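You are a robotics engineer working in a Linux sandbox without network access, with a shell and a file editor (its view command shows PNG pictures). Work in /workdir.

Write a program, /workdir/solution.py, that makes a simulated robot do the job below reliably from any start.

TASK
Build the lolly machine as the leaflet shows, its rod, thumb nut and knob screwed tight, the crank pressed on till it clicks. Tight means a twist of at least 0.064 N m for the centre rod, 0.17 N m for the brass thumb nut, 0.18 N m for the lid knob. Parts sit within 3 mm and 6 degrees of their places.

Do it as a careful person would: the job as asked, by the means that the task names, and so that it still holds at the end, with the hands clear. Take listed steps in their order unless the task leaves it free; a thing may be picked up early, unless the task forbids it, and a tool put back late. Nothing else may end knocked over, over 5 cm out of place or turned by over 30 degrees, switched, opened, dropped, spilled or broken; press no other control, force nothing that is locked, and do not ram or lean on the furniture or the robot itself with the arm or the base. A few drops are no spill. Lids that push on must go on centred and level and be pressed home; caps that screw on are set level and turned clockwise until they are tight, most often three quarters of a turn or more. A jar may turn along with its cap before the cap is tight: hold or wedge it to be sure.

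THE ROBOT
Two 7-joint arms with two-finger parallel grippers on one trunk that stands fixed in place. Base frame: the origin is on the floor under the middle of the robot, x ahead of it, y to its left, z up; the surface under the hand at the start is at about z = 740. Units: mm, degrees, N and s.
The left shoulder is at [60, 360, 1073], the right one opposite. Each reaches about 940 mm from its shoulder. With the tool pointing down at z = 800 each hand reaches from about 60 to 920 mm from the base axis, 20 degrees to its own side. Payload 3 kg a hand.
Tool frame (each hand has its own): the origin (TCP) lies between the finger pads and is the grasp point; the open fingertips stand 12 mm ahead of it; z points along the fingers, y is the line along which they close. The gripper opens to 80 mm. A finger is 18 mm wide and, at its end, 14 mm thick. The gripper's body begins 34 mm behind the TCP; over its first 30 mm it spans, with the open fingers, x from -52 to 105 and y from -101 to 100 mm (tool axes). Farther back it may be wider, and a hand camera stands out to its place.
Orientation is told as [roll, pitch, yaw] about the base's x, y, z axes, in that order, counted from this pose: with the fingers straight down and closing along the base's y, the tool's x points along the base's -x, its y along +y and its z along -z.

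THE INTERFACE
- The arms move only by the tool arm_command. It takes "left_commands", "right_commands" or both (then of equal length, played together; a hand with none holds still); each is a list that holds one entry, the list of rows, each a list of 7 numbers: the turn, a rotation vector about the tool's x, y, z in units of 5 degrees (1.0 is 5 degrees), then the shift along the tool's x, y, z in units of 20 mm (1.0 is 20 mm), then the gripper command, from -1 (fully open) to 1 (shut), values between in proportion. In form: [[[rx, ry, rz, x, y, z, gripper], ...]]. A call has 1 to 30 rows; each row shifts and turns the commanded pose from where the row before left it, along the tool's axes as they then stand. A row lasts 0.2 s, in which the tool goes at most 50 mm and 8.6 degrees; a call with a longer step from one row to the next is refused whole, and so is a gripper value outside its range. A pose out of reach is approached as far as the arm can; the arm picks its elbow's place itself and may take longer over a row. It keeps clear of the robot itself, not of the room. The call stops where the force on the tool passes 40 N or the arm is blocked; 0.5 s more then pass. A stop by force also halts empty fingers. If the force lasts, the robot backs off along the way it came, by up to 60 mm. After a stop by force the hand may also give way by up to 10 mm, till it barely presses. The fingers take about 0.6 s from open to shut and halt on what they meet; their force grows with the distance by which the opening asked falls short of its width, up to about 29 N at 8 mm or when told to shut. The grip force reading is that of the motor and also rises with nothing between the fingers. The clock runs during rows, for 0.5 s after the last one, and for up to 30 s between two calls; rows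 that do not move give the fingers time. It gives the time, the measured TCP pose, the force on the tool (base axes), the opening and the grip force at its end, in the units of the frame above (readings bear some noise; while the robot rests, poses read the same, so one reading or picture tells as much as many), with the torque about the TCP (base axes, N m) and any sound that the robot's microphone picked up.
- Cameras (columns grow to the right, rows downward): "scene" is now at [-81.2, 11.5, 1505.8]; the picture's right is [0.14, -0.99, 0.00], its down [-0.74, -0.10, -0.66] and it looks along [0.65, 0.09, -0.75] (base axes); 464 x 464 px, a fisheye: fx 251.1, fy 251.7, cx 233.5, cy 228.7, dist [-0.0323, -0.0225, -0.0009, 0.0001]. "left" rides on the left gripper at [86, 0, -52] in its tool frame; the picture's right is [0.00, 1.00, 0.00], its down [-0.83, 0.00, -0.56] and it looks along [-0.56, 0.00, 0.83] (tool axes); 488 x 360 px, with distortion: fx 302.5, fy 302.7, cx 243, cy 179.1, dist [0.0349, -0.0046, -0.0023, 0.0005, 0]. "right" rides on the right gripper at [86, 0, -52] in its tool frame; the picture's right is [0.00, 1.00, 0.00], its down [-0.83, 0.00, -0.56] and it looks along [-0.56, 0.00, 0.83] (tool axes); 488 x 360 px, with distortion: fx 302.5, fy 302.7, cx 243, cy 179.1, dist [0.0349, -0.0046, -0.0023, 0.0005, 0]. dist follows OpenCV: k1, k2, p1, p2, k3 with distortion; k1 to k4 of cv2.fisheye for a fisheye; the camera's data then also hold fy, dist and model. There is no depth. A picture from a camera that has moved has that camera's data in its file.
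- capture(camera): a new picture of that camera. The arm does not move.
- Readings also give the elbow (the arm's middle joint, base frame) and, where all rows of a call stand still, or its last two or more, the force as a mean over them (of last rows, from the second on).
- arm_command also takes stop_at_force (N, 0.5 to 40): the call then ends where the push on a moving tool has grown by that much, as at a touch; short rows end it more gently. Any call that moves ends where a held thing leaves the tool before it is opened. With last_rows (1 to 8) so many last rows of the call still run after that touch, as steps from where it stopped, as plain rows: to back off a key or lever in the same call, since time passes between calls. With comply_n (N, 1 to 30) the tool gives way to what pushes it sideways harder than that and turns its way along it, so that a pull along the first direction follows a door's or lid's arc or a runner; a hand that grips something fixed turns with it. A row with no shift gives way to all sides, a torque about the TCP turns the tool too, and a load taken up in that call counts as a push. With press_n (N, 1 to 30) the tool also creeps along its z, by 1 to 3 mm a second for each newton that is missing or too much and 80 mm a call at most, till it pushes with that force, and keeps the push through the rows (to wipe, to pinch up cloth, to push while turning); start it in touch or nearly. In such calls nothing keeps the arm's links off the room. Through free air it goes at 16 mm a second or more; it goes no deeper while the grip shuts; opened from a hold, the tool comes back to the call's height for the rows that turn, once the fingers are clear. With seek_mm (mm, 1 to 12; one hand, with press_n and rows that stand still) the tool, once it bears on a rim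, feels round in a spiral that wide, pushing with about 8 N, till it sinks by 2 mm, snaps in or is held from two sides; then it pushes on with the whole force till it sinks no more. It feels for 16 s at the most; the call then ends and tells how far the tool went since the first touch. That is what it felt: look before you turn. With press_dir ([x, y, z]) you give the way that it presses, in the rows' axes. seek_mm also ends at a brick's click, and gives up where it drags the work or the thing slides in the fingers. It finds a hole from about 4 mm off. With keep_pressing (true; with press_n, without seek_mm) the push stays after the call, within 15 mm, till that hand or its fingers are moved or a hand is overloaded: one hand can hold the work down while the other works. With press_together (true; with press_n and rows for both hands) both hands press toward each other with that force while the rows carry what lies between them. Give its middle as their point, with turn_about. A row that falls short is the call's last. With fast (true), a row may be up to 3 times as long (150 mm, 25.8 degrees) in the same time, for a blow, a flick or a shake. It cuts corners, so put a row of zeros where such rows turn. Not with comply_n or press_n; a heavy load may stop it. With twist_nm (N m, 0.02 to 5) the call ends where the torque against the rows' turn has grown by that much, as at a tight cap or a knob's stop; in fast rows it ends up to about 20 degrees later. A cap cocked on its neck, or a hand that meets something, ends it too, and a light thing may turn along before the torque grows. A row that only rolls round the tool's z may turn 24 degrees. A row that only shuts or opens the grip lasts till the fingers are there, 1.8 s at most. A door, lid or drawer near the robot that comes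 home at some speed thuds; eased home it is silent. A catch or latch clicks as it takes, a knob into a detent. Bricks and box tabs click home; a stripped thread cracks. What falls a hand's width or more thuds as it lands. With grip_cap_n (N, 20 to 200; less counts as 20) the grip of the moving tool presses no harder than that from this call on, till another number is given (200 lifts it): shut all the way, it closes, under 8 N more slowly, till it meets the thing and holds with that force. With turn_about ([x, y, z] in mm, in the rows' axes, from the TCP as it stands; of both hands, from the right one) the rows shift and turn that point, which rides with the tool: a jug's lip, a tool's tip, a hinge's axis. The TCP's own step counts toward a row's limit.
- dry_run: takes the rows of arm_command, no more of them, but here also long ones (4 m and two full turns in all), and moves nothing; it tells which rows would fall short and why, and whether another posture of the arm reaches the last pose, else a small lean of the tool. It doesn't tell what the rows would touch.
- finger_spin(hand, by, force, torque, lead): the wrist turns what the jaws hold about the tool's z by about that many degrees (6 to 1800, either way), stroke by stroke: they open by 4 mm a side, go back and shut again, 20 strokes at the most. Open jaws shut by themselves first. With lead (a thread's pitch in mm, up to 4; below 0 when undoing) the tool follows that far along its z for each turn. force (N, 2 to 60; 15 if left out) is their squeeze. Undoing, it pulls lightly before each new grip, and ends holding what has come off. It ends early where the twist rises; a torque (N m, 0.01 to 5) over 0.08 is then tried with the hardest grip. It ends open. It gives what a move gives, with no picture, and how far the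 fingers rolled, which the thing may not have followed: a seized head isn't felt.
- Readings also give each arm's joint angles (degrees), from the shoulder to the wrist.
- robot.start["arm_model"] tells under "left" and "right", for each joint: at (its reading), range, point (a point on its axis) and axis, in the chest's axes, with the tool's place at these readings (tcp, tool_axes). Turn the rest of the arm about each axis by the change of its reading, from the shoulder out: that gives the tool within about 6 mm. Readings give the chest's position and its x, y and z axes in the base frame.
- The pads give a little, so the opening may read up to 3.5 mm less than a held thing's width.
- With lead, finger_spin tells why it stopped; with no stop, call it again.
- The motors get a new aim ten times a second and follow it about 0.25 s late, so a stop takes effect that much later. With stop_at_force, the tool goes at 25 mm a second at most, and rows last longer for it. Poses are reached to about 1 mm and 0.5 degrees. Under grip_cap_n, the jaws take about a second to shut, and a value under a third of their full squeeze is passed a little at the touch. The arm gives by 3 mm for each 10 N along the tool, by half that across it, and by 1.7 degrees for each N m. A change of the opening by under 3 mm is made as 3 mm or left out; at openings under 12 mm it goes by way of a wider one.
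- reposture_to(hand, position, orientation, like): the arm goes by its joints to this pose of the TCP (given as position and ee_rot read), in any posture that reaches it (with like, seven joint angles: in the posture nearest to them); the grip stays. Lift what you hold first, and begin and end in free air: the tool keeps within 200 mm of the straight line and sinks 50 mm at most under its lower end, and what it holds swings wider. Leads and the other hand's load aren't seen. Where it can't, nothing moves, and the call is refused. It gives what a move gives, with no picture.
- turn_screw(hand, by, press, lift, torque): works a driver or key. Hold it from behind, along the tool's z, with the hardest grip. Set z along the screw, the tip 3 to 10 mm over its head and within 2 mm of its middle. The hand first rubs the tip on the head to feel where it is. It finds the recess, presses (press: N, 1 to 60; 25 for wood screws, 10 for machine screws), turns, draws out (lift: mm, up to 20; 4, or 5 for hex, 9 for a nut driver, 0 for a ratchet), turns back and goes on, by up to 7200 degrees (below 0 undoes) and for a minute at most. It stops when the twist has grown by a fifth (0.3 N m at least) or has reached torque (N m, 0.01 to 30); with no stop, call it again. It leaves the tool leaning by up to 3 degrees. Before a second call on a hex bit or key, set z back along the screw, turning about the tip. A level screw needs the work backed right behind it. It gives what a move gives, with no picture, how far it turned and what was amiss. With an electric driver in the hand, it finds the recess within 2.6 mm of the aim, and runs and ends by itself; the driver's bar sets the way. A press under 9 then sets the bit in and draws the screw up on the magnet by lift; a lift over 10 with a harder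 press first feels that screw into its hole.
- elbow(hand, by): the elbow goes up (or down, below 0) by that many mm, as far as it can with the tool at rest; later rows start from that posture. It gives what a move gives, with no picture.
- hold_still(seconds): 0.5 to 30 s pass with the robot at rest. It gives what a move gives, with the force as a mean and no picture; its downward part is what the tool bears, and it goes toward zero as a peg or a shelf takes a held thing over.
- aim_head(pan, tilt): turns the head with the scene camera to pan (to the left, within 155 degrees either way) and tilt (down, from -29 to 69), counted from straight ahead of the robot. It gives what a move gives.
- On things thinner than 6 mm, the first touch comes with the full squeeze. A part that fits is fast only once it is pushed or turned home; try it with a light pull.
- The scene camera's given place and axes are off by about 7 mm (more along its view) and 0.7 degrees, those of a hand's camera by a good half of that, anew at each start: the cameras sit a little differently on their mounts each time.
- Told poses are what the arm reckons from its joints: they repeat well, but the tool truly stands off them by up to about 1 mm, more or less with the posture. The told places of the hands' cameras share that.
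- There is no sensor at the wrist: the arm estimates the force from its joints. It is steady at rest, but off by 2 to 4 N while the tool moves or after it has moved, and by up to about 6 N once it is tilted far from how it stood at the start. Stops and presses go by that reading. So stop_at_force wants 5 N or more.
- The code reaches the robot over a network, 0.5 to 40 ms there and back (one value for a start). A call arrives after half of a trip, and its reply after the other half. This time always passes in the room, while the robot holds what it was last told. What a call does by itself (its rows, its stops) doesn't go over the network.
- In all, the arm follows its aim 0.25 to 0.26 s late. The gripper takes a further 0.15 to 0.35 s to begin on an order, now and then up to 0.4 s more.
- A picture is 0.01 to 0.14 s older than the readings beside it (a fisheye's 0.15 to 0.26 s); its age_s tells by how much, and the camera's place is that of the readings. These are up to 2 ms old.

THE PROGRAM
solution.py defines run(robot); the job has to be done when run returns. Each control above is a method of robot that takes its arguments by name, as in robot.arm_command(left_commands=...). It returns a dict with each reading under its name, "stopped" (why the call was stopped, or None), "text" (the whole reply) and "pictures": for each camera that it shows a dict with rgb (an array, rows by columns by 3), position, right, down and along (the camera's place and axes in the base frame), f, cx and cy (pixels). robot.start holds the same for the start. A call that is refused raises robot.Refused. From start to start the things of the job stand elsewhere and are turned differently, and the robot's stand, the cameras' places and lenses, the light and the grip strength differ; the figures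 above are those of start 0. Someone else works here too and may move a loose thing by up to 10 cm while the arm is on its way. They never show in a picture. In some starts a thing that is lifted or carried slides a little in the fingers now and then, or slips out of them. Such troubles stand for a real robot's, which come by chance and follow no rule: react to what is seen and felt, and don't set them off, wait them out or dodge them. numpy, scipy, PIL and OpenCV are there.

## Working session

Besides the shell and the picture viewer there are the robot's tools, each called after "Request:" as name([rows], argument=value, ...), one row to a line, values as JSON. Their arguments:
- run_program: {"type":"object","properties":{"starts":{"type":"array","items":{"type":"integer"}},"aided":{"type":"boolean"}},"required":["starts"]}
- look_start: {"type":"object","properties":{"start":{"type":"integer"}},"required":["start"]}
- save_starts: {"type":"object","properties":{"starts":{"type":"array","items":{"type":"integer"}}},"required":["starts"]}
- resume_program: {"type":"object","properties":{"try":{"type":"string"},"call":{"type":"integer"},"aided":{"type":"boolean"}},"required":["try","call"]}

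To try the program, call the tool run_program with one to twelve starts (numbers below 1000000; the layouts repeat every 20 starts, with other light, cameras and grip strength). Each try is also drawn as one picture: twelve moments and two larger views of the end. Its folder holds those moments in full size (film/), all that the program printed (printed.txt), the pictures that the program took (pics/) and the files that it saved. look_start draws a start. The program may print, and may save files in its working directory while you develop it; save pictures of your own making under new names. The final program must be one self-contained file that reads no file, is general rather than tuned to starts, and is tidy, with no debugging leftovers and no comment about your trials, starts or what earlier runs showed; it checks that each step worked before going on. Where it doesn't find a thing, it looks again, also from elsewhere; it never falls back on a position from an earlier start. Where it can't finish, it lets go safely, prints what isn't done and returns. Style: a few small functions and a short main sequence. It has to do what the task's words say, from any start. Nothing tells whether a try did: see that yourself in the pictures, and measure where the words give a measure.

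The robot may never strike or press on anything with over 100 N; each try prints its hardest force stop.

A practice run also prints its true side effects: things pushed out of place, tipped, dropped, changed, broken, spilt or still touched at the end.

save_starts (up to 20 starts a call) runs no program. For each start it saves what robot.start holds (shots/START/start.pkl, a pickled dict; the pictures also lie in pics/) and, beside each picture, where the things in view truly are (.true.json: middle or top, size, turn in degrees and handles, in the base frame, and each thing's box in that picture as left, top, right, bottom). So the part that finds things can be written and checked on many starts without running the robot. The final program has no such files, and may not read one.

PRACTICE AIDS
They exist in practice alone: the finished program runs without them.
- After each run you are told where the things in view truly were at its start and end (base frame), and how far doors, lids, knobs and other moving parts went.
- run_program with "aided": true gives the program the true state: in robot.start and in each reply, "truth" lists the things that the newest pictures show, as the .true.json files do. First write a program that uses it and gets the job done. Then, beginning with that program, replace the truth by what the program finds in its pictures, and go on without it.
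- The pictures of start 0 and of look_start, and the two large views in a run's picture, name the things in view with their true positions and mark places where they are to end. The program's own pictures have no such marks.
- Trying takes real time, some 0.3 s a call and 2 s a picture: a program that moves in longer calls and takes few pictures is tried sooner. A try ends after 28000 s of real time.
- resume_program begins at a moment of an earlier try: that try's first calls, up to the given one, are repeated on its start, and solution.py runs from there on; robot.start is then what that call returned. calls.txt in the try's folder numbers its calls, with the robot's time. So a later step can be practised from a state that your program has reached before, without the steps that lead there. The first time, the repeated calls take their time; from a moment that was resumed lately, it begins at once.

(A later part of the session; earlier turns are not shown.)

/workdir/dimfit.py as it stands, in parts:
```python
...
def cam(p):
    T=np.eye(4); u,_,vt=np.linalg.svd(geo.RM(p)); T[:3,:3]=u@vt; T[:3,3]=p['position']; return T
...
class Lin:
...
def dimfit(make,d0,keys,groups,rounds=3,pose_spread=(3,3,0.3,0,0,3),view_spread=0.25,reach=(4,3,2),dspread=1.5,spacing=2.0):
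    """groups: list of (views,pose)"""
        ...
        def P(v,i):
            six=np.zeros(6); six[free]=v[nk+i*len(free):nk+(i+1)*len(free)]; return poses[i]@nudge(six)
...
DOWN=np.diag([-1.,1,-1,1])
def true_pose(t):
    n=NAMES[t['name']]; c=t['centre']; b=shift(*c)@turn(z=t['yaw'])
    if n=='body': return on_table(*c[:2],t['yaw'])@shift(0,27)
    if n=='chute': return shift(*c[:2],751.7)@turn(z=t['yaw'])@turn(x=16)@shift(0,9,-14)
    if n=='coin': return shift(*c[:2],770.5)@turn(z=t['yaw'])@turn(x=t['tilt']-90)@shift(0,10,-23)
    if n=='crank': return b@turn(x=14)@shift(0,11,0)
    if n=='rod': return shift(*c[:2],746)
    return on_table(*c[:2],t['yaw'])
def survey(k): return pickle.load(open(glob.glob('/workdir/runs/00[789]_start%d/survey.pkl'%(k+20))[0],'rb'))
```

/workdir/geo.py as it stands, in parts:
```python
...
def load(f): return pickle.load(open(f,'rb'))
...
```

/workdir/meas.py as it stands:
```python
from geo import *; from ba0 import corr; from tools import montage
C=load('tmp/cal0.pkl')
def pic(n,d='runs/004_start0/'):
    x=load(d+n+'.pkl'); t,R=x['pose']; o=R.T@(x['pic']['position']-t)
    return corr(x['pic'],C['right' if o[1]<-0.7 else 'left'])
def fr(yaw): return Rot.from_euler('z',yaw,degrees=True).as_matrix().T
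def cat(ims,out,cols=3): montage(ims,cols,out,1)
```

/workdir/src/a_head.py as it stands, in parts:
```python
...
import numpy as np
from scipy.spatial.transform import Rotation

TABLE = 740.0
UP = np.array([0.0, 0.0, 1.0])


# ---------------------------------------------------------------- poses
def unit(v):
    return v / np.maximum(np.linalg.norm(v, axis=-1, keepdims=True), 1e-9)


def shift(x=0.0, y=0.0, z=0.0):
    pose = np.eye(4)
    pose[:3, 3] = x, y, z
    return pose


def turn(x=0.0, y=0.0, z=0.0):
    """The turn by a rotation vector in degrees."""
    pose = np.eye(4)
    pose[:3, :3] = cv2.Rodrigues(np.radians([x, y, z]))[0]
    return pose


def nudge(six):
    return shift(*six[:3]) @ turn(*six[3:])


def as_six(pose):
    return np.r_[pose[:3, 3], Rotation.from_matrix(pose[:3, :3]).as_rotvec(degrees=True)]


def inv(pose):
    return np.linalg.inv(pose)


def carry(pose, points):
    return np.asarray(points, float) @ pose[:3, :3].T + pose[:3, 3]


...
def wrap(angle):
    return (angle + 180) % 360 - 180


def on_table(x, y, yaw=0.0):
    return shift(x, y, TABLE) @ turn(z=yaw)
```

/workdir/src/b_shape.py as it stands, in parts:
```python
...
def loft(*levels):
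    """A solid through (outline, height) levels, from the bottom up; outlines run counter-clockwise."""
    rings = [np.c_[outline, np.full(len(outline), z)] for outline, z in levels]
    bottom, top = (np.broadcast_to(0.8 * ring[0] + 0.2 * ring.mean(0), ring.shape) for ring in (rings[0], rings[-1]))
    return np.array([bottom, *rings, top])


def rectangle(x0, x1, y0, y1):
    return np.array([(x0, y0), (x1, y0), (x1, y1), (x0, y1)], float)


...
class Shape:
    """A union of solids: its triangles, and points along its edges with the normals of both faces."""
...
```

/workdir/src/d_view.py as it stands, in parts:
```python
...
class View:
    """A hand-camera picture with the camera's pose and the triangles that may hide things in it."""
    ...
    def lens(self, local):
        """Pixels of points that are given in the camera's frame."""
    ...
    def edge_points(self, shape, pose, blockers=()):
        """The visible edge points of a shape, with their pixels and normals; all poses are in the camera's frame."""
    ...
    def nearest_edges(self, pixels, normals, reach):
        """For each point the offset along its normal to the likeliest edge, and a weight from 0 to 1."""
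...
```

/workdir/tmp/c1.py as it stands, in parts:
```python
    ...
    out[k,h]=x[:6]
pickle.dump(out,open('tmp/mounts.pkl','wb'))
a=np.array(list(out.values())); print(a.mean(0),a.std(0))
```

View /workdir/tmp/m.png

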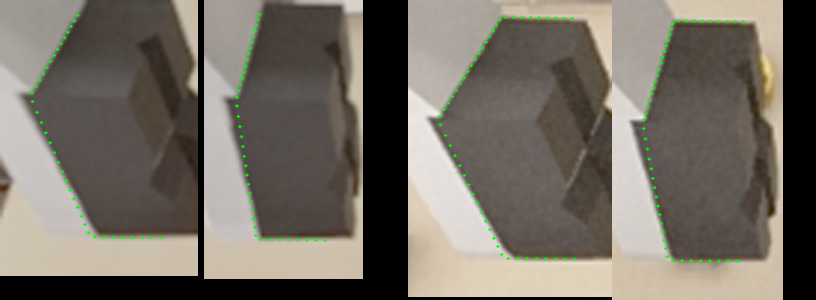

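```bash
cd /workdir && cat >> src/b_shape.py <<'E'
class Wire:
    """Straight edges that hide nothing and show from any side."""
    middle, radius = np.zeros(3), -1.0

    def __init__(self, *lines):
        self.points = self.lifted = np.concatenate([np.linspace(a, b, 12) for a, b in lines])
        self.tangents = np.repeat(unit(np.diff(lines, axis=1))[:, 0], 12, 0)

    def outline(self, _pose):
        return np.arange(len(self.points))


E
cat > tmp/c2.py <<'E'
from dimfit import *
Mo=pickle.load(open('tmp/mounts.pkl','rb'))
def W_(z0,z1,xn,xf,t0,t1,tn,tf): return Wire(((xn,1.5,z1),(xn,8,z1)),((xn,t1,z1-1),(xn,t0,z0+1.5)),((xn-1.5,tn,z0),(-xf+1.5,tf,z0)),((-xf,1.5,z0),(-xf,7,z0)))
d0=np.array([-6,10,8.7,8.7,10.5,9.8,8.2,8.2]); nk=8
R=[];ims=[]
for k in range(20):
  S=survey(k)
  for h in('left','right'):
    D=[d for d in S['data'] if d['hand']==h]
    mt=np.mean([inv(d['tool'])@cam(d['pic']) for d in D],0)
    u,_,vt=np.linalg.svd(mt[:3,:3]); mt[:3,:3]=u@vt
    mt=mt@nudge(Mo[k,h])
    R.append((k,h,mt,[(View(d['pic'],mt),d['width']) for d in D[-2:]]))
def scene(x):
    sh=W_(*(d0+x[:nk])); return [(v,sh,inv(mt)@shift(*x[nk+3*i:nk+3*i+3])@np.diag([1,a,1,1])@shift(y=w/2)) for i,(_,_,mt,Vs) in enumerate(R) for v,w in Vs for a in(1,-1)]
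x=np.zeros(nk+3*len(R))
for reach in (10,6,4,3,2,2,2):
    A=[];b=[];W=[]; D=[W_(*(d0+x[:nk]+e)).points-W_(*(d0+x[:nk])).points for e in np.eye(nk)]
    for j,(v,sh,pose) in enumerate(scene(x)):
        pts,px,n=v.edge_points(sh,pose)
        idx=[np.argmin(abs(sh.points-q).sum(1)) for q in pts]
        o,w=v.nearest_edges(px,n,reach); loc=carry(pose,pts)
        g=np.stack([((v.lens(loc+0.01*e)-px)*n).sum(1) for e in np.eye(3)],1)*100
        J=np.zeros((len(o),len(x)))
        for q in range(nk): J[:,q]=(g*(D[q][idx]@pose[:3,:3].T)).sum(1)
        i=j//4; J[:,nk+3*i:nk+3*i+3]=g@inv(R[i][2])[:3,:3]
        A.append(J);b.append(o);W.append(w)
    A,b,W=map(np.concatenate,(A,b,W)); sp=np.r_[[4.]*nk,[0.6]*(3*len(R))]; st=np.zeros(len(x))
    for wd in np.geomspace(reach/2,reach/4,6):
        T=A.T*W/(1+((A@st-b)/wd)**2)**2; st=np.linalg.solve(T@A+np.diag(sp**-2),T@b-x/sp**2)
    x+=st; print(reach,np.median(abs(A@st-b)).round(2),d0+x[:nk])
X=x[nk:].reshape(-1,3); print(X.mean(0),X.std(0)); print(X[::2].mean(0),X[1::2].mean(0)); print((X@R[0][2][:3,:3]).std(0))
E
python3 - < tmp/c2.py
```

```text
10 0.19 [-6.2   9.39  9.02  7.45  9.43  9.34  7.97  7.94]
6 0.18 [-6.19  9.38  9.05  7.49  9.43  9.35  7.97  7.95]
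4 0.17 [-6.19  9.38  9.05  7.48  9.43  9.35  7.97  7.95]
3 0.17 [-6.18  9.38  9.04  7.49  9.43  9.35  7.97  7.95]
2 0.17 [-6.13  9.42  8.99  7.56  9.43  9.35  7.97  7.96]
2 0.17 [-6.13  9.42  8.99  7.56  9.43  9.35  7.97  7.96]
2 0.17 [-6.13  9.42  8.99  7.56  9.43  9.35  7.97  7.96]
[ 0.    0.17 -0.  ] [0.43 0.76 0.59]
[0.09 0.09 0.02] [-0.09  0.25 -0.02]
[0.76 0.48 0.55]
```

```bash
cd /workdir
python3 - <<'E'
s=open('/workdir/src/a_head.py').read()
s=s.replace("UP = np.array([0.0, 0.0, 1.0])\n","UP = np.array([0.0, 0.0, 1.0])\nDOWN = np.diag([-1.0, 1.0, -1.0, 1.0])\n")
open('/workdir/src/a_head.py','w').write(s)
E
cat > dev/e5.py <<'E'
import pickle,time,os
def tool(x,y,z,yaw=0,pitch=0): return shift(x,y,z)@turn(z=yaw)@turn(y=pitch)@DOWN
def told(rep,h):
    T=shift(*rep[h+'_position']); T[:3,:3]=Rotation.from_euler('xyz',rep[h+'_ee_rot'],degrees=True).as_matrix(); return T@DOWN
def rows(a,b,n,g):
    rv=as_six(inv(a)@b)[3:]/n; d=(b[:3,3]-a[:3,3])/n; out=[]; R=a[:3,:3]
    for i in range(n):
        out.append([float(v) for v in (*rv/5,*(R.T@d)/20,g)]); R=R@turn(*rv)[:3,:3]
    return out
def run(robot):
    np.set_printoptions(suppress=True,precision=2,linewidth=200)
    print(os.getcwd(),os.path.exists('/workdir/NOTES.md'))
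    h='right'; S=dict(aim=told(robot.start,h),g=-1)
    def go(T,n=None,g=None,say='',**k):
        if g is not None: S['g']=g
        s=as_six(inv(S['aim'])@T); n=n or int(max(np.linalg.norm(s[:3])/40,np.linalg.norm(s[3:])/8))+1
        rep=robot.arm_command(**{h+'_commands':[rows(S['aim'],T,n,S['g'])]},**k); S['aim']=T; P=told(rep,h)
        print(say,'err',P[:3,3]-T[:3,3],as_six(P@inv(T))[3:],'F',rep[h+'_contact_force'],rep[h+'_width'],rep['stopped'] or '')
        if rep['stopped']: S['aim']=P; print(P[:3,3])
        return rep
    A=tool(400,-80,790)
    go(tool(400,-80,1000),g=1); A=tool(330,-90,790); go(tool(330,-90,1000)); go(A,say='arrive'); go(A,3,say='wait')
    for d in (.2,.4,.6,1,.6,.2,-.2,-.6): go(shift(x=d)@A,say='x%s'%d)
    for d in (.3,.6,1,.6,.2,-.2,-.6): go(shift(y=d)@A,say='y%s'%d)
    for d in (10,5,0,-5,-20): go(shift(z=d)@A,3,say='z%s'%d)
    rep=go(tool(330,-90,745),15,stop_at_force=6,say='touch'); print(rep['text'])
    rep=go(S['aim'],10,press_n=10,say='press'); print(told(rep,h)[:3,3]); S['aim']=told(rep,h)
    go(S['aim'],3,say='after')
    go(tool(330,-90,900))
    B=on_table(476,20,-58)@shift(0,27)
    go(B@tool(0,0,160,90),g=0.5); go(B@tool(0,0,119,90),4); go(S['aim'],3,say='still')
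    go(S['aim'],1,g=1,say='shut'); go(S['aim'],3,say='still')
    go(B@tool(0,0,135,90),6,say='lift'); rep=go(S['aim'],4,say='still'); print(rep['text'])
    rep=robot.capture(camera=h); print([t for t in rep['truth'] if 'body' in t['name']])
    go(B@tool(0,0,135,130),say='turn'); go(B@tool(0,0,119,130),6,say='down'); go(S['aim'],1,g=.5); go(B@tool(0,0,200,130))
    rep=robot.capture(camera=h); print([t for t in rep['truth'] if 'body' in t['name']])
E
cat src/a_head.py dev/e5.py > solution.py
```

```text
(no output)
```

Request:
run_program(starts=[0], aided=true)

```text
start 0: the program ran to its end; ended at 46 s after 41 calls; force stops 0; side effects: none; picture: runs/010_start0/film.png
truly, at the start (base frame, mm): lolly machine body middle [476.0, 20.0, 798.0], turned -58.0 degrees; catch dish middle [497.0, 468.0, 749.0], turned -68.0 degrees; chute plate middle [622.0, 211.0, 752.0], turned 173.0 degrees; coin mechanism middle [475.0, 291.0, 771.0], turned -92.0 degrees; feed bowl middle [622.0, 395.0, 757.0], turned -34.0 degrees; portion rotor middle [748.0, -17.0, 750.0], turned 176.0 degrees; rotor guard middle [701.0, 242.0, 749.0], turned 65.0 degrees; globe seat middle [387.0, -187.0, 748.0], turned 73.0 degrees; clear globe middle [507.0, -395.0, 790.0], turned 104.0 degrees; globe top plate middle [617.0, -169.0, 749.0], turned -135.0 degrees; domed lid middle [372.0, -322.0, 756.0], turned 22.0 degrees; crank handle middle [641.0, -6.0, 748.0], turned 41.0 degrees; centre rod middle [480.0, 205.0, 838.0], turned -92.0 degrees; brass thumb nut middle [664.0, -86.0, 747.0], turned 147.0 degrees; lid knob middle [543.0, -134.0, 751.0], turned 8.0 degrees; timber parts holder middle [483.0, 300.0, 757.0], turned -92.0 degrees
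truly, at the end (base frame, mm): lolly machine body middle [491.0, 8.0, 798.0], turned -18.0 degrees; catch dish middle [497.0, 468.0, 749.0], turned -68.0 degrees; chute plate middle [622.0, 211.0, 752.0], turned 173.0 degrees; coin mechanism middle [475.0, 291.0, 771.0], turned -92.0 degrees; feed bowl middle [622.0, 395.0, 757.0], turned -34.0 degrees; portion rotor middle [748.0, -17.0, 750.0], turned 176.0 degrees; rotor guard middle [701.0, 242.0, 749.0], turned 65.0 degrees; globe seat middle [387.0, -187.0, 748.0], turned 73.0 degrees; clear globe middle [507.0, -395.0, 790.0], turned 104.0 degrees; globe top plate middle [617.0, -169.0, 749.0], turned -135.0 degrees; domed lid middle [372.0, -322.0, 756.0], turned 22.0 degrees; crank handle middle [641.0, -6.0, 748.0], turned 41.0 degrees; centre rod middle [480.0, 205.0, 838.0], turned -92.0 degrees; brass thumb nut middle [664.0, -86.0, 747.0], turned 147.0 degrees; timber parts holder middle [483.0, 300.0, 757.0], turned -92.0 degrees
t the tool's z of: [120.0, -310.0]
chest position: [-0.1, -0.1, 1072.9]
chest axes: [[1.0, 0.0, 0.0], [0.0, 1.0, 0.0], [0.0, 0.0, 1.0]]
head pan, tilt: [7.9, 48.7]
stopped in row 13 (right hand): the force on the tool changed by as much as was asked; the commanded pose now lies on the row's line, as far along as the tool got
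press err [0. 0. 0.] [-0.   0.1  0.1] F [-2.0, -2.0, 9.7] 0.0 
[330.1 -89.7 752.5]
after err [0. 0. 0.] [ 0.  0. -0.] F [-2.1, -1.9, 9.7] 0.0 
 err [-0.5 -0.7 -3.4] [ 0.  -0.1  0.1] F [-0.4, 0.4, -0.5] 0.0 
 err [ 0.2  -1.01 -2.7 ] [-0.28  0.06 -0.3 ] F [-0.4, -1.1, -0.6] 20.0 
 err [-0.2  -0.71 -1.9 ] [-0.08 -0.05 -0.4 ] F [-1.6, -1.8, 3.3] 20.0 
still err [-0.2  -0.71 -1.9 ] [-0.08 -0.05 -0.4 ] F [-1.2, -1.2, 2.9] 20.0 
shut err [-0.2  -0.61 -1.9 ] [ 0.  0. -0.] F [-1.4, -1.4, 3.9] 5.6 
still err [-0.2  -0.61 -1.9 ] [ 0.  0. -0.] F [-1.4, -1.4, 3.9] 5.6 
lift err [ 0.5  -1.21 -3.1 ] [ 0.05 -0.08  0.  ] F [-2.0, -0.9, -12.4] 5.6 
still err [ 0.6  -1.01 -2.9 ] [ 0.11 -0.17  0.  ] F [-1.8, -1.3, -12.3] 5.6 
clock: 39.6
left_position: [451.4, 258.9, 1031.8]
left_ee_rot: [0.0, 0.0, 0.0]
left_contact_force: [-0.3, -0.7, -0.6]
left_mean force: [-0.27, -0.69, -0.54]
left_wrist_torque: [0.16, -0.07, -0.07]
left_width: 80.0
left_grip_force: 0.0
left_joint angles: [6.6, -22.5, 7.7, 148.1, 3.6, 54.3, 11.6]
left_elbow: [14.0, 354.0, 1396.1]
right_position: [499.5, 33.3, 872.1]
right_ee_rot: [0.0, -0.2, 32.0]
right_contact_force: [-1.8, -1.3, -12.3]
right_mean force: [-1.88, -1.01, -12.35]
right_wrist_torque: [0.21, -0.12, -0.03]
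right_width: 5.6
right_grip_force: 28.9
right_joint angles: [30.5, 23.6, 11.5, 118.9, -7.5, 38.0, 15.0]
right_elbow: [225.1, -244.0, 1330.2]
right joints allow a turn about the tool's z of: [140.0, -250.0]
chest position: [0.1, -0.1, 1072.9]
chest axes: [[1.0, 0.0, -0.0002], [0.0, 1.0, 0.0], [0.0002, 0.0, 1.0]]
head pan, tilt: [7.9, 48.7]
[{'name': 'lolly machine body', 'centre': [477.0, 20.0, 813.0], 'size': [116.0, 170.0, 117.0], 'yaw': -58.0, 'tilt': 1, 'foot_top_z': [753.0, 873.0]}]
turn err [ 0.4  -1.01 -2.6 ] [ 0.06  0.19 -0.2 ] F [0.1, -1.7, -11.9] 5.6 
down err [ 0.2  -0.51 -1.6 ] [-0.09  0.03 -0.4 ] F [-0.7, -0.8, -9.5] 5.6 
 err [ 0.8  -0.31 -1.8 ] [-0.03 -0.1  -0.1 ] F [-0.6, -0.6, 1.6] 20.4 
 err [ 0.2  -1.11 -2.6 ] [-0.03 -0.1  -0.1 ] F [-0.4, -0.3, -0.5] 20.4 
[{'name': 'lolly machine body', 'centre': [491.0, 8.0, 798.0], 'size': [116.0, 170.0, 117.0], 'yaw': -18.0, 'tilt': 0, 'foot_top_z': [740.0, 857.0]}]
```

```bash
cd /workdir && head -42 runs/010_start0/printed.txt | cut -c1-150; tail -3 runs/010_start0/calls.txt | cut -c1-300
```

```text
/workdir/runs/010_start0 True
 err [-0.1 -0.3 -0.2] [-0.   0.2  0.1] F [-0.6, 0.3, 0.5] 0.0 
 err [-0.6 -0.6 -0.2] [ 0.  -0.3  0. ] F [-0.3, 0.2, -0.2] 0.0 
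arrive err [-0.6 -0.1 -0.1] [-0.1 -0.1  0.1] F [-0.7, -0.7, 0.5] 0.0 
wait err [-0.3 -0.3 -0.3] [ 0.  -0.1  0.1] F [-0.4, -0.5, 0.7] 0.0 
x0.2 err [-0.5 -0.3 -0.2] [ 0.  -0.1  0.1] F [-0.5, -0.6, 0.7] 0.0 
x0.4 err [-0.1  0.1 -0.4] [ 0.  -0.1  0. ] F [-0.6, -0.2, 0.4] 0.0 
x0.6 err [-0.3  0.1 -0.3] [ 0.  -0.1  0. ] F [-0.6, -0.3, 0.4] 0.0 
x1 err [ 0.1  0.2 -0.2] [ 0.  -0.1  0.1] F [-1.3, -0.7, 0.8] 0.0 
x0.6 err [-0.4 -0.1 -0.3] [ 0.  -0.1  0. ] F [-0.7, -0.3, 0.2] 0.0 
x0.2 err [ 0.1 -0.1 -0.2] [ 0.  -0.1  0. ] F [-0.8, -0.2, 0.2] 0.0 
x-0.2 err [ 0.5 -0.1 -0.3] [ 0.  -0.1  0. ] F [-0.8, -0.3, 0.3] 0.0 
x-0.6 err [-0.1 -0.1 -0.4] [ 0.  -0.1  0. ] F [-0.4, -0.3, 0.1] 0.0 
y0.3 err [ 0.3 -0.3 -0.1] [ 0.  -0.1  0.1] F [-0.8, -0.5, -0.2] 0.0 
y0.6 err [-0.1  0.4 -0.3] [ 0.  -0.1  0. ] F [-0.4, -0.7, -0.2] 0.0 
y1 err [-0.1  0.  -0.3] [ 0.  -0.1  0. ] F [-0.4, -0.7, -0.2] 0.0 
y0.6 err [-0.1  0.4 -0.2] [ 0.  -0.1  0.1] F [-0.4, -0.7, -0.1] 0.0 
y0.2 err [ 0.   0.2 -0.4] [ 0.  -0.1  0. ] F [-0.4, -0.4, -0.2] 0.0 
y-0.2 err [-0.1  0.7 -0.5] [ 0.  -0.1  0.1] F [-0.5, -0.5, -0.2] 0.0 
y-0.6 err [ 0.1  0.1 -0.5] [ 0.  -0.1  0. ] F [-0.5, -0.6, -0.3] 0.0 
z10 err [ 0.4 -0.5 -0.8] [ 0.  -0.1  0. ] F [-0.2, -0.4, -1.2] 0.0 
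z5 err [ 0.   0.6 -0.2] [ 0.  -0.1  0.1] F [-0.2, -0.3, -0.2] 0.0 
z0 err [ 0.2  0.5 -0.1] [ 0.  -0.1  0. ] F [-0.6, -0.2, 0.8] 0.0 
z-5 err [ 0.6  0.4 -0.5] [ 0.  -0.1  0. ] F [-0.4, -0.6, 1.0] 0.0 
z-20 err [ 0.   0.2 -0.5] [ 0.  -0.1  0. ] F [-1.2, -0.6, 1.3] 0.0 
touch err [0.1 0.3 7.5] [ 0.  -0.1  0. ] F [-0.6, 0.0, 0.7] 0.0 stopped in row 13 (right hand): the force on the tool changed by as much as was asked;
[330.1 -89.7 752.5]
clock: 25.0
left_position: [451.2, 258.9, 1031.9]
left_ee_rot: [0.0, 0.0, 0.0]
left_contact_force: [-0.2, 0.6, -0.1]
left_wrist_torque: [-0.19, -0.18, -0.1]
left_width: 80.0
left_grip_force: 0.1
left_joint angles: [6.6, -22.5, 7.7, 148.1, 3.6, 54.3, 11.6]
left_elbow: [14.0, 354.0, 1396.1]
right_position: [330.1, -89.7, 752.5]
right_ee_rot: [0.0, -0.1, 0.0]
right_contact_force: [-0.6, 0.0, 0.7]
right_wrist_torque: [0.05, 0.05, 0.07]
right_width: 0.0
right_grip_force: 22.9
39 44.4 s arm_command
40 45.5 s arm_command
41 45.6 s capture
```

```bash
cd /workdir
cat > src/e_arm.py <<'E'
# ---------------------------------------------------------------- arm geometry

def hand_spheres(opening):
    """The gripper's bulk as (x, y, z, radius) in the tool frame."""
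    y = opening / 2
    half = [(0, y + 7, 3, 10), (0, y + 15, -12, 11), (0, y + 19, -28, 12), (0, 16, -58, 23), (0, 48, -58, 23),
            (0, 80, -58, 23), (0, 25, -85, 32), (0, 72, -82, 31), (0, 62, -135, 34)]
    middle = [(-36, 0, -66, 25), (95, 0, -68, 21), (62, 0, -84, 18), (0, 0, -140, 48), (0, 0, -205, 55)]
    return np.array(half + [(a, -b, c, r) for a, b, c, r in half] + middle, float)


class Arm:
    """The kinematics of one arm; its methods take many postures or poses at once."""

    def __init__(self, side, start):
        model, chest = start['arm_model'][side], np.array(start['chest position'])
        self.at, self.range = np.array(model['at']), np.array(model['range'])
        self.pivots, self.axes = np.array(model['point']) + chest, unit(np.array(model['axis']))
        self.tool = shift(*(model['tcp'] + chest))
        self.tool[:3, :3] = np.transpose(model['tool_axes'])
        self.outward = np.sign(self.pivots[0, 1])

    def links(self, joints):
        """How each link has moved from the model's posture."""
        steps = np.tile(np.eye(4), (len(joints), 7, 1, 1))
        turns = ((joints - self.at)[..., None] * self.axes).reshape(-1, 3)
        steps[..., :3, :3] = Rotation.from_rotvec(turns, degrees=True).as_matrix().reshape(-1, 7, 3, 3)
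        steps[..., :3, 3] = self.pivots - np.einsum('nkij,kj->nki', steps[..., :3, :3], self.pivots)
        return np.stack(list(itertools.accumulate(np.moveaxis(steps, 1, 0), np.matmul)), 1)

    def postures(self, poses):
        """Elbow-up joint angles for tool poses, and how many degrees each stays inside the joints' ranges."""
        poses = np.array(poses)
        wrist = poses[:, :3, 3] - 205 * poses[:, :3, 2] - self.pivots[0]
        bearing = np.degrees(np.arctan2(wrist[:, 1], wrist[:, 0]))
        yaw = np.degrees(np.arctan2(-poses[:, 0, 1], poses[:, 1, 1]))
        joints = np.tile([0.0, 20, 0, 115, 0, 45, 0], (len(poses), 1))
        joints[:, 0], joints[:, 6] = -self.outward * bearing, self.outward * (yaw - bearing)
        for _ in range(14):
            links = self.links(joints)
            tool = links[:, -1] @ self.tool
            miss = np.c_[(poses - tool)[:, :3, 3] / 300,
                         Rotation.from_matrix(poses[:, :3, :3] @ tool[:, :3, :3].transpose(0, 2, 1)).as_rotvec()]
            axes = np.einsum('nkij,kj->nki', links[..., :3, :3], self.axes)
            pivots = np.einsum('nkij,kj->nki', links[..., :3, :3], self.pivots) + links[..., :3, 3]
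            slopes = np.concatenate([np.cross(axes, tool[:, None, :3, 3] - pivots) / 300, axes], -1)
            slopes[:, 2] = 0
            step = slopes @ np.linalg.solve(slopes.transpose(0, 2, 1) @ slopes + 0.003 * np.eye(6), miss[..., None])
            joints += np.degrees(step[..., 0]) / np.maximum(2 * abs(step).max(1), 1)
        middle = self.range.mean(1)
        joints = middle + wrap(joints - middle)
        slack = np.minimum(joints - self.range[:, 0], self.range[:, 1] - joints).min(1)
        return joints, np.where(abs(miss).max(1) < 0.005, np.minimum(slack, joints[:, 3] - 35), -99)

    def spheres(self, joints, opening):
        """The bulk of hand, wrist and forearm as (x, y, z, radius) in the base frame."""
        elbow, wrist, inward = self.pivots[3], self.pivots[5], -self.outward * self.axes[5]
        forearm = np.array([(*(wrist + along * (elbow - wrist) + aside * inward), radius) for along, aside, radius in
                            [(0, 0, 62), (0, 70, 58), (0.3, 55, 62), (0.6, 0, 100), (1, 0, 120)]])
        links = self.links(joints)
        groups = [(links[:, -1] @ self.tool, hand_spheres(opening)), (links[:, 4], forearm)]
        return np.concatenate([moved_spheres(poses, local) for poses, local in groups], 1)


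def moved_spheres(poses, spheres):
    centres = np.einsum('nij,kj->nki', poses[:, :3, :3], spheres[:, :3]) + poses[:, None, :3, 3]
    return np.concatenate([centres, np.broadcast_to(spheres[:, 3:], (*centres.shape[:2], 1))], -1)


E
cat > dev/e6.py <<'E'
import pickle,time,os
def tool(x,y,z,yaw=0,pitch=0): return shift(x,y,z)@turn(z=yaw)@turn(y=pitch)@DOWN
def told(rep,h):
    T=shift(*rep[h+'_position']); T[:3,:3]=Rotation.from_euler('xyz',rep[h+'_ee_rot'],degrees=True).as_matrix(); return T@DOWN
def run(robot):
    np.set_printoptions(suppress=True,precision=0,linewidth=200)
    rep=robot.start; A={h:Arm(h,rep) for h in('left','right')}
    def go(h,T,say):
        nonlocal rep
        a=A[h]; P=told(rep,h); q,s=a.postures([P,T])
        if s[1]<0: print(say,'infeasible',q[1],s[1].round()); return
        n=int(max(np.linalg.norm((T-P)[:3,3])/35,abs(q[1]-q[0]).max()/5.5))+1
        u=np.linspace(0,1,n+1)[:,None]; W=a.links(q[0]+u*(q[1]-q[0]))[:,-1]@a.tool; W[:,:3,3]=P[:3,3]+u*(T-P)[:3,3]; W[0]=P; W[-1]=T
        R=[as_six(inv(x)@y) for x,y in zip(W,W[1:])]; R=[[*map(float,(*r[3:]/5,*r[:3]/20)),-1] for r in R]
        for i in range(0,n,30): rep=robot.arm_command(**{h+'_commands':[R[i:i+30]]})
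        qa=np.array(rep[h+'_joint angles'])
        print(say,q[1],qa,'err',np.linalg.norm(as_six(inv(T)@told(rep,h))).round(1),'fk',np.linalg.norm(as_six(inv(a.links(qa[None])[0,-1]@a.tool)@told(rep,h))).round(1),rep['clock'],rep['stopped'] or '')
        return 1
    go('left',tool(330,600,1080,30),'park')
    h='right'
    for yaw in (0,50,100,140,180,220,180,100,0,-50,-90):
        if go(h,tool(560,-130,1020,yaw,45),'top%d'%yaw) and yaw in(140,180,-90): robot.capture(camera='scene')
    for yaw in (-80,0,60,120,180): go(h,tool(560,-250,940,yaw,-24),'under%d'%yaw)
    for yaw in (180,130): go(h,tool(650,-250,800,yaw,45),'low%d'%yaw)
    go(h,tool(560,-250,1000,130),'up'); go(h,tool(560,-250,1000,0),'up')
E
cat src/a_head.py src/e_arm.py dev/e6.py > solution.py
```

```text
(no output)
```

Request:
run_program(starts=[18], aided=true)

```text
start 18: the program crashed; ended at 6 s after 4 calls; force stops 0; side effects: none; picture: runs/011_start18/film.png
truly, at the start (base frame, mm): lolly machine body middle [589.0, 87.0, 798.0], turned -90.0 degrees; catch dish middle [696.0, 479.0, 749.0], turned -59.0 degrees; chute plate middle [425.0, 155.0, 752.0], turned 14.0 degrees; coin mechanism middle [424.0, 360.0, 771.0], turned -91.0 degrees; feed bowl middle [552.0, 456.0, 757.0], turned 73.0 degrees; portion rotor middle [654.0, 203.0, 750.0], turned -149.0 degrees; rotor guard middle [687.0, 338.0, 749.0], turned -64.0 degrees; globe seat middle [572.0, -47.0, 748.0], turned 118.0 degrees; clear globe middle [709.0, -289.0, 790.0], turned 32.0 degrees; globe top plate middle [427.0, -244.0, 749.0], turned -66.0 degrees; domed lid middle [416.0, -91.0, 756.0], turned -83.0 degrees; crank handle middle [578.0, 253.0, 748.0], turned -145.0 degrees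; centre rod middle [431.0, 274.0, 838.0], turned -91.0 degrees; brass thumb nut middle [367.0, 64.0, 747.0], turned -80.0 degrees; timber parts holder middle [433.0, 369.0, 757.0], turned -91.0 degrees; lolly machine leaflet middle [904.0, 230.0, 873.0], turned -88.0 degrees
truly, at the end (base frame, mm): lolly machine body middle [589.0, 87.0, 798.0], turned -90.0 degrees; catch dish middle [696.0, 479.0, 749.0], turned -59.0 degrees; chute plate middle [425.0, 155.0, 752.0], turned 14.0 degrees; coin mechanism middle [424.0, 360.0, 771.0], turned -91.0 degrees; feed bowl middle [552.0, 456.0, 757.0], turned 73.0 degrees; portion rotor middle [654.0, 203.0, 750.0], turned -149.0 degrees; rotor guard middle [687.0, 338.0, 749.0], turned -64.0 degrees; globe seat middle [572.0, -47.0, 748.0], turned 118.0 degrees; clear globe middle [709.0, -289.0, 790.0], turned 32.0 degrees; globe top plate middle [427.0, -244.0, 749.0], turned -66.0 degrees; domed lid middle [416.0, -91.0, 756.0], turned -83.0 degrees; crank handle middle [578.0, 253.0, 748.0], turned -145.0 degrees; centre rod middle [431.0, 274.0, 838.0], turned -91.0 degrees; brass thumb nut middle [367.0, 64.0, 747.0], turned -80.0 degrees; lid knob middle [555.0, -130.0, 751.0], turned -109.0 degrees; timber parts holder middle [433.0, 369.0, 757.0], turned -91.0 degrees
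park [-42. -34.   0. 150.  -0.  64. -12.] [-20. -36. -20. 150. -12.  66.  -1.] err 1.3 fk 0.7 2.1 
top0 [ 19.  31.   0.  81.  14. 110.  19.] [ 14.  31.   6.  82.  12. 109.  20.] err 0.9 fk 0.3 4.2 
top50 [ 31.  31.   0.  82. -14. 110. -19.] [ 22.  32.  12.  81. -18. 111. -16.] err 0.7 fk 0.3 6.2 
Traceback (most recent call last):
  File "solution.py", line 155, in run
    if go(h,tool(560,-130,1020,yaw,45),'top%d'%yaw) and yaw in(140,180,-90): robot.capture(camera='scene')
       ~~^^^^^^^^^^^^^^^^^^^^^^^^^^^^^^^^^^^^^^^^^^
  File "solution.py", line 148, in go
    for i in range(0,n,30): rep=robot.arm_command(**{h+'_commands':[R[i:i+30]]})
                                ~~~~~~~~~~~~~~~~~^^^^^^^^^^^^^^^^^^^^^^^^^^^^^^^
Refused: row 5 steps farther than a row can; nothing moved
```

```bash
cd /workdir && sed -i 's/import Rotation$/import Rotation, Slerp/' src/a_head.py && python3 - <<'E'
s=open('/workdir/src/a_head.py').read()
s+='''def tool(x=0.0, y=0.0, z=0.0, yaw=0.0, tilt=0.0):
    """A tool pose. At yaw 0 the camera is on the -x side; a positive tilt brings it up over the fingers."""
    return shift(x, y, z) @ turn(z=yaw) @ turn(y=tilt) @ DOWN


def between(poses, marks, wanted):
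    """Interpolates poses that stand at rising marks."""
    poses = np.array(poses)
    result = np.tile(np.eye(4), (len(wanted), 1, 1))
    result[:, :3, :3] = Slerp(marks, Rotation.from_matrix(poses[:, :3, :3]))(np.minimum(wanted, marks[-1])).as_matrix()
    result[:, :3, 3] = np.transpose([np.interp(wanted, marks, column) for column in poses[:, :3, 3].T])
    return result


'''
open('/workdir/src/a_head.py','w').write(s)
s=open('/workdir/src/c_parts.py').read()
s=s.rstrip()+'''
PAD_EDGES = Wire(((9, 1.5, 9.4), (9, 8, 9.4)), ((9, 9.35, 8.4), (9, 9.43, -4.6)),
                 ((7.5, 7.97, -6.13), (-6, 7.97, -6.13)), ((-7.56, 1.5, -6.13), (-7.56, 7, -6.13)))
FINGER = Shape(box(-9.3, 9.6, -0.2, 15.5, -6.8, 10.5),
               loft((rectangle(-11.5, 11.5, 10, 29), -22), (rectangle(-9.5, 9.5, 7, 17), -6)), spacing=20)


'''
open('/workdir/src/c_parts.py','w').write(s)
E
cat > src/f_hand.py <<'E'
# ---------------------------------------------------------------- moving a hand

class Trouble(Exception):
    """A step did not go as it should."""


class Hand(Arm):
    """One arm with its gripper and camera, and its latest readings."""

    def __init__(self, robot, side):
        super().__init__(side, robot.start)
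        self.robot, self.side = robot, side
        self.read(robot.start)
        self.opening = self.width
        picture = robot.start['pictures'][side]
        camera = shift(*picture['position'])
        camera[:3, :3] = Rotation.from_matrix(np.transpose([picture[k] for k in ('right', 'down', 'along')])).as_matrix()
        self.mount = inv(self.pose) @ camera

    def read(self, reply):
        position, angles, self.joints, self.force, self.torque, self.width = (
            np.array(reply[f'{self.side}_{key}'], float)
            for key in ('position', 'ee_rot', 'joint angles', 'contact_force', 'wrist_torque', 'width'))
        self.pose = shift(*position) @ turn(z=angles[2]) @ turn(y=angles[1]) @ turn(x=angles[0]) @ DOWN
        self.text, self.stopped = reply['text'], reply['stopped']

    def call(self, control, **arguments):
        self.read(getattr(self.robot, control)(**arguments))

    def play(self, steps, **options):
        """Plays steps (three shifts and three turns each, in the tool's axes) until the robot stops them."""
        rows = [[*map(float, (*step[3:] / 5, *step[:3] / 20, 1 - self.opening / 40))] for step in steps]
        for first in range(0, len(rows), 30):
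            self.call('arm_command', **{f'{self.side}_commands': [rows[first:first + 30]]}, **options)
            if self.stopped:
                break
        return self.stopped

    def move(self, *poses, speed=240.0, **options):
        """Goes through the poses, easing in and out, at up to `speed` mm a second. Tells why it stopped, if it did."""
        path = [self.pose, *poses]
        legs = np.linalg.norm([as_six(inv(a) @ b).reshape(2, 3) for a, b in itertools.pairwise(path)], axis=2)
        marks = np.r_[0, np.cumsum((legs / (speed / 5, min(speed / 12, 8.3))).max(1) + 1e-4)]
        count = np.arange(1, int(marks[-1] + min(marks[-1], speed / 100) + 1) + 1)
        pace = np.minimum(np.minimum(count, count[::-1]), 1 + speed / 100)
        stations = between(path, marks, np.r_[0, np.cumsum(pace)] * marks[-1] / pace.sum())
        return self.play([as_six(inv(a) @ b) for a, b in itertools.pairwise(stations)], **options)

    def stay(self, rows=2, **options):
        return self.play(np.zeros((rows, 6)), **options)

    def reach(self, *poses, speed=240.0):
        """Goes through free air."""
        if self.move(*poses, speed=speed) or np.linalg.norm(as_six(inv(self.pose) @ poses[-1])) > 8:
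            raise Trouble(f'the {self.side} hand was held up: {self.stopped or "out of reach"}')

    def settle(self, pose, speed=100.0):
        """Goes through free air and takes out what is left of the error."""
        for _ in range(4):
            self.reach(pose, speed=speed)
            if np.linalg.norm(as_six(inv(self.pose) @ pose)) < 0.4:
                break

    def grip(self, opening):
        self.opening = opening
        self.stay(1)

    def fingers(self):
        return [turn(z=angle) @ shift(y=self.width / 2) for angle in (0, 180)]

    def look(self):
        picture = self.robot.capture(camera=self.side)['pictures'][self.side]
        return View(picture, self.pose @ self.mount, [(FINGER, self.pose @ finger) for finger in self.fingers()])

    def swing(self, start, end):
        """Poses from start to end along a straight line, turning the way that the joints allow."""
        joints, _ = self.postures([start, end])
        shares = np.linspace(0, 1, 16)[:, None]
        poses = self.links(joints[0] + shares * (joints[1] - joints[0]))[:, -1] @ self.tool
        poses[:, :3, 3] = start[:3, 3] + shares * (end - start)[:3, 3]
        return [start, *poses[1:-1], end]


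E
cat > dev/e6.py <<'E'
def run(robot):
    np.set_printoptions(suppress=True,precision=0,linewidth=200)
    A={h:Hand(robot,h) for h in('left','right')}
    def go(h,T,say):
        a=A[h]; q,s=a.postures([T])
        if s[0]<0: print(say,'infeasible',q[0],s[0].round()); return
        a.move(*a.swing(a.pose,T))
        print(say,q[0],a.joints,'err',np.linalg.norm(as_six(inv(T)@a.pose)).round(1),a.stopped or '')
        return 1
    go('left',tool(330,600,1080,30),'park')
    h='right'
    for yaw in (0,100,140,180,220,180,100,0,-50,-90):
        if go(h,tool(560,-130,1020,yaw,45),'top%d'%yaw) and yaw in(140,180,-90): robot.capture(camera='scene')
    for yaw in (-80,0,60,120,180): go(h,tool(560,-250,940,yaw,-24),'under%d'%yaw)
    for yaw in (180,130): go(h,tool(560,-330,800,yaw,45),'low%d'%yaw)
    go(h,tool(560,-250,1000,130),'up'); go(h,tool(560,-250,1000,0),'up')
E
cat src/[a-f]_*.py dev/e6.py > solution.py
```

```text
(no output)
```

Request:
run_program(starts=[18], aided=true)

```text
start 18: the program ran to its end; ended at 64 s after 24 calls; force stops 0; side effects: none; picture: runs/012_start18/film.png
truly, at the start (base frame, mm): lolly machine body middle [589.0, 87.0, 798.0], turned -90.0 degrees; catch dish middle [696.0, 479.0, 749.0], turned -59.0 degrees; chute plate middle [425.0, 155.0, 752.0], turned 14.0 degrees; coin mechanism middle [424.0, 360.0, 771.0], turned -91.0 degrees; feed bowl middle [552.0, 456.0, 757.0], turned 73.0 degrees; portion rotor middle [654.0, 203.0, 750.0], turned -149.0 degrees; rotor guard middle [687.0, 338.0, 749.0], turned -64.0 degrees; globe seat middle [572.0, -47.0, 748.0], turned 118.0 degrees; clear globe middle [709.0, -289.0, 790.0], turned 32.0 degrees; globe top plate middle [427.0,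 -244.0, 749.0], turned -66.0 degrees; domed lid middle [416.0, -91.0, 756.0], turned -83.0 degrees; crank handle middle [578.0, 253.0, 748.0], turned -145.0 degrees; centre rod middle [431.0, 274.0, 838.0], turned -91.0 degrees; brass thumb nut middle [367.0, 64.0, 747.0], turned -80.0 degrees; timber parts holder middle [433.0, 369.0, 757.0], turned -91.0 degrees; lolly machine leaflet middle [904.0, 230.0, 873.0], turned -88.0 degrees
truly, at the end (base frame, mm): lolly machine body middle [589.0, 87.0, 798.0], turned -90.0 degrees; catch dish middle [696.0, 479.0, 749.0], turned -59.0 degrees; chute plate middle [425.0, 155.0, 752.0], turned 14.0 degrees; coin mechanism middle [424.0, 360.0, 771.0], turned -91.0 degrees; feed bowl middle [552.0, 456.0, 757.0], turned 73.0 degrees; portion rotor middle [654.0, 203.0, 750.0], turned -149.0 degrees; rotor guard middle [687.0, 338.0, 749.0], turned -64.0 degrees; globe seat middle [572.0, -47.0, 748.0], turned 118.0 degrees; clear globe middle [709.0, -289.0, 790.0], turned 32.0 degrees; globe top plate middle [427.0, -244.0, 749.0], turned -66.0 degrees; domed lid middle [416.0, -91.0, 756.0], turned -83.0 degrees; crank handle middle [578.0, 253.0, 748.0], turned -145.0 degrees; centre rod middle [431.0, 274.0, 838.0], turned -91.0 degrees; brass thumb nut middle [367.0, 64.0, 747.0], turned -80.0 degrees; lid knob middle [555.0, -130.0, 751.0], turned -109.0 degrees; timber parts holder middle [433.0, 369.0, 757.0], turned -91.0 degrees
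park [-42. -34.   0. 150.  -0.  64. -12.] [-20. -36. -19. 150. -13.  65.  -1.] err 0.4 
top0 [ 19.  31.   0.  81.  14. 110.  19.] [ 14.  32.   6.  81.  12. 109.  20.] err 0.7 
top100 [ 38.  15.   0. 109. -39.  83. -48.] [ 23.  16.  16. 108. -43.  85. -45.] err 0.7 
top140 [ 35.   2.   0. 130. -59.  52. -65.] [ 19.   2.  16. 130. -60.  53. -65.] err 0.5 
top180 [ 21.  -3.   0. 139. -84.  15. -80.] [ 13.  -3.   9. 139. -84.  14. -80.] err 0.9 
top220 [ 32.  -2.   0. 138.  92.   6.  82.] [ 26.  -2.   5. 138.  92.   6.  82.] err 0.8 
top180 [ 21.  -3.   0. 139. -84.  15. -80.] [ 11.  -3.  11. 139. -84.  15. -80.] err 0.8 
top100 [ 38.  15.   0. 109. -39.  83. -48.] [ 20.  16.  19. 108. -43.  85. -45.] err 0.8 
top0 [ 19.  31.   0.  81.  14. 110.  19.] [ 13.  32.   8.  82.  11. 109.  21.] err 0.9 
top-50 [ 12.  16.   0. 108.  39.  83.  47.] [  8.  16.   4. 109.  38.  82.  48.] err 1.0 
top-90 [ 15.   2.   0. 130.  59.  53.  65.] [ 10.   2.   4. 130.  59.  53.  65.] err 1.2 
under-80 infeasible [ 18.   7.   0. 131. -31.  50. 120.] -1.0
under0 [  9.   1.   0. 148. -28.   8.  36.] [  8.   1.   2. 148. -28.   8.  36.] err 0.3 
under60 [ 11.   2.   0. 142.  43.  27. -86.] [  4.   2.   7. 142.  42.  26. -85.] err 0.7 
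under120 [   6.   10.    0.  126.   26.   57. -131.] [   0.   10.    6.  126.   25.   57. -130.] err 0.9 
under180 [  11.   17.    0.  114.    5.   73. -171.] [   4.   17.    7.  114.    3.   73. -170.] err 0.7 
low180 infeasible [   6.   37.    0.  150.    5.  -52. -179.] -19.0
low130 [ 10.  23.   0. 136. -97.  38. -30.] [ 25.  24. -16. 136. -95.  33. -29.] err 0.5 
up [  12.   -1.    0.  131.    0.   50. -118.] [  16.   -1.   -4.  131.   -0.   50. -117.] err 0.6 
up [ 12.  -1.   0. 131.   0.  50.  12.] [ 15.  -1.  -2. 131.   0.  50.  12.] err 0.6
```

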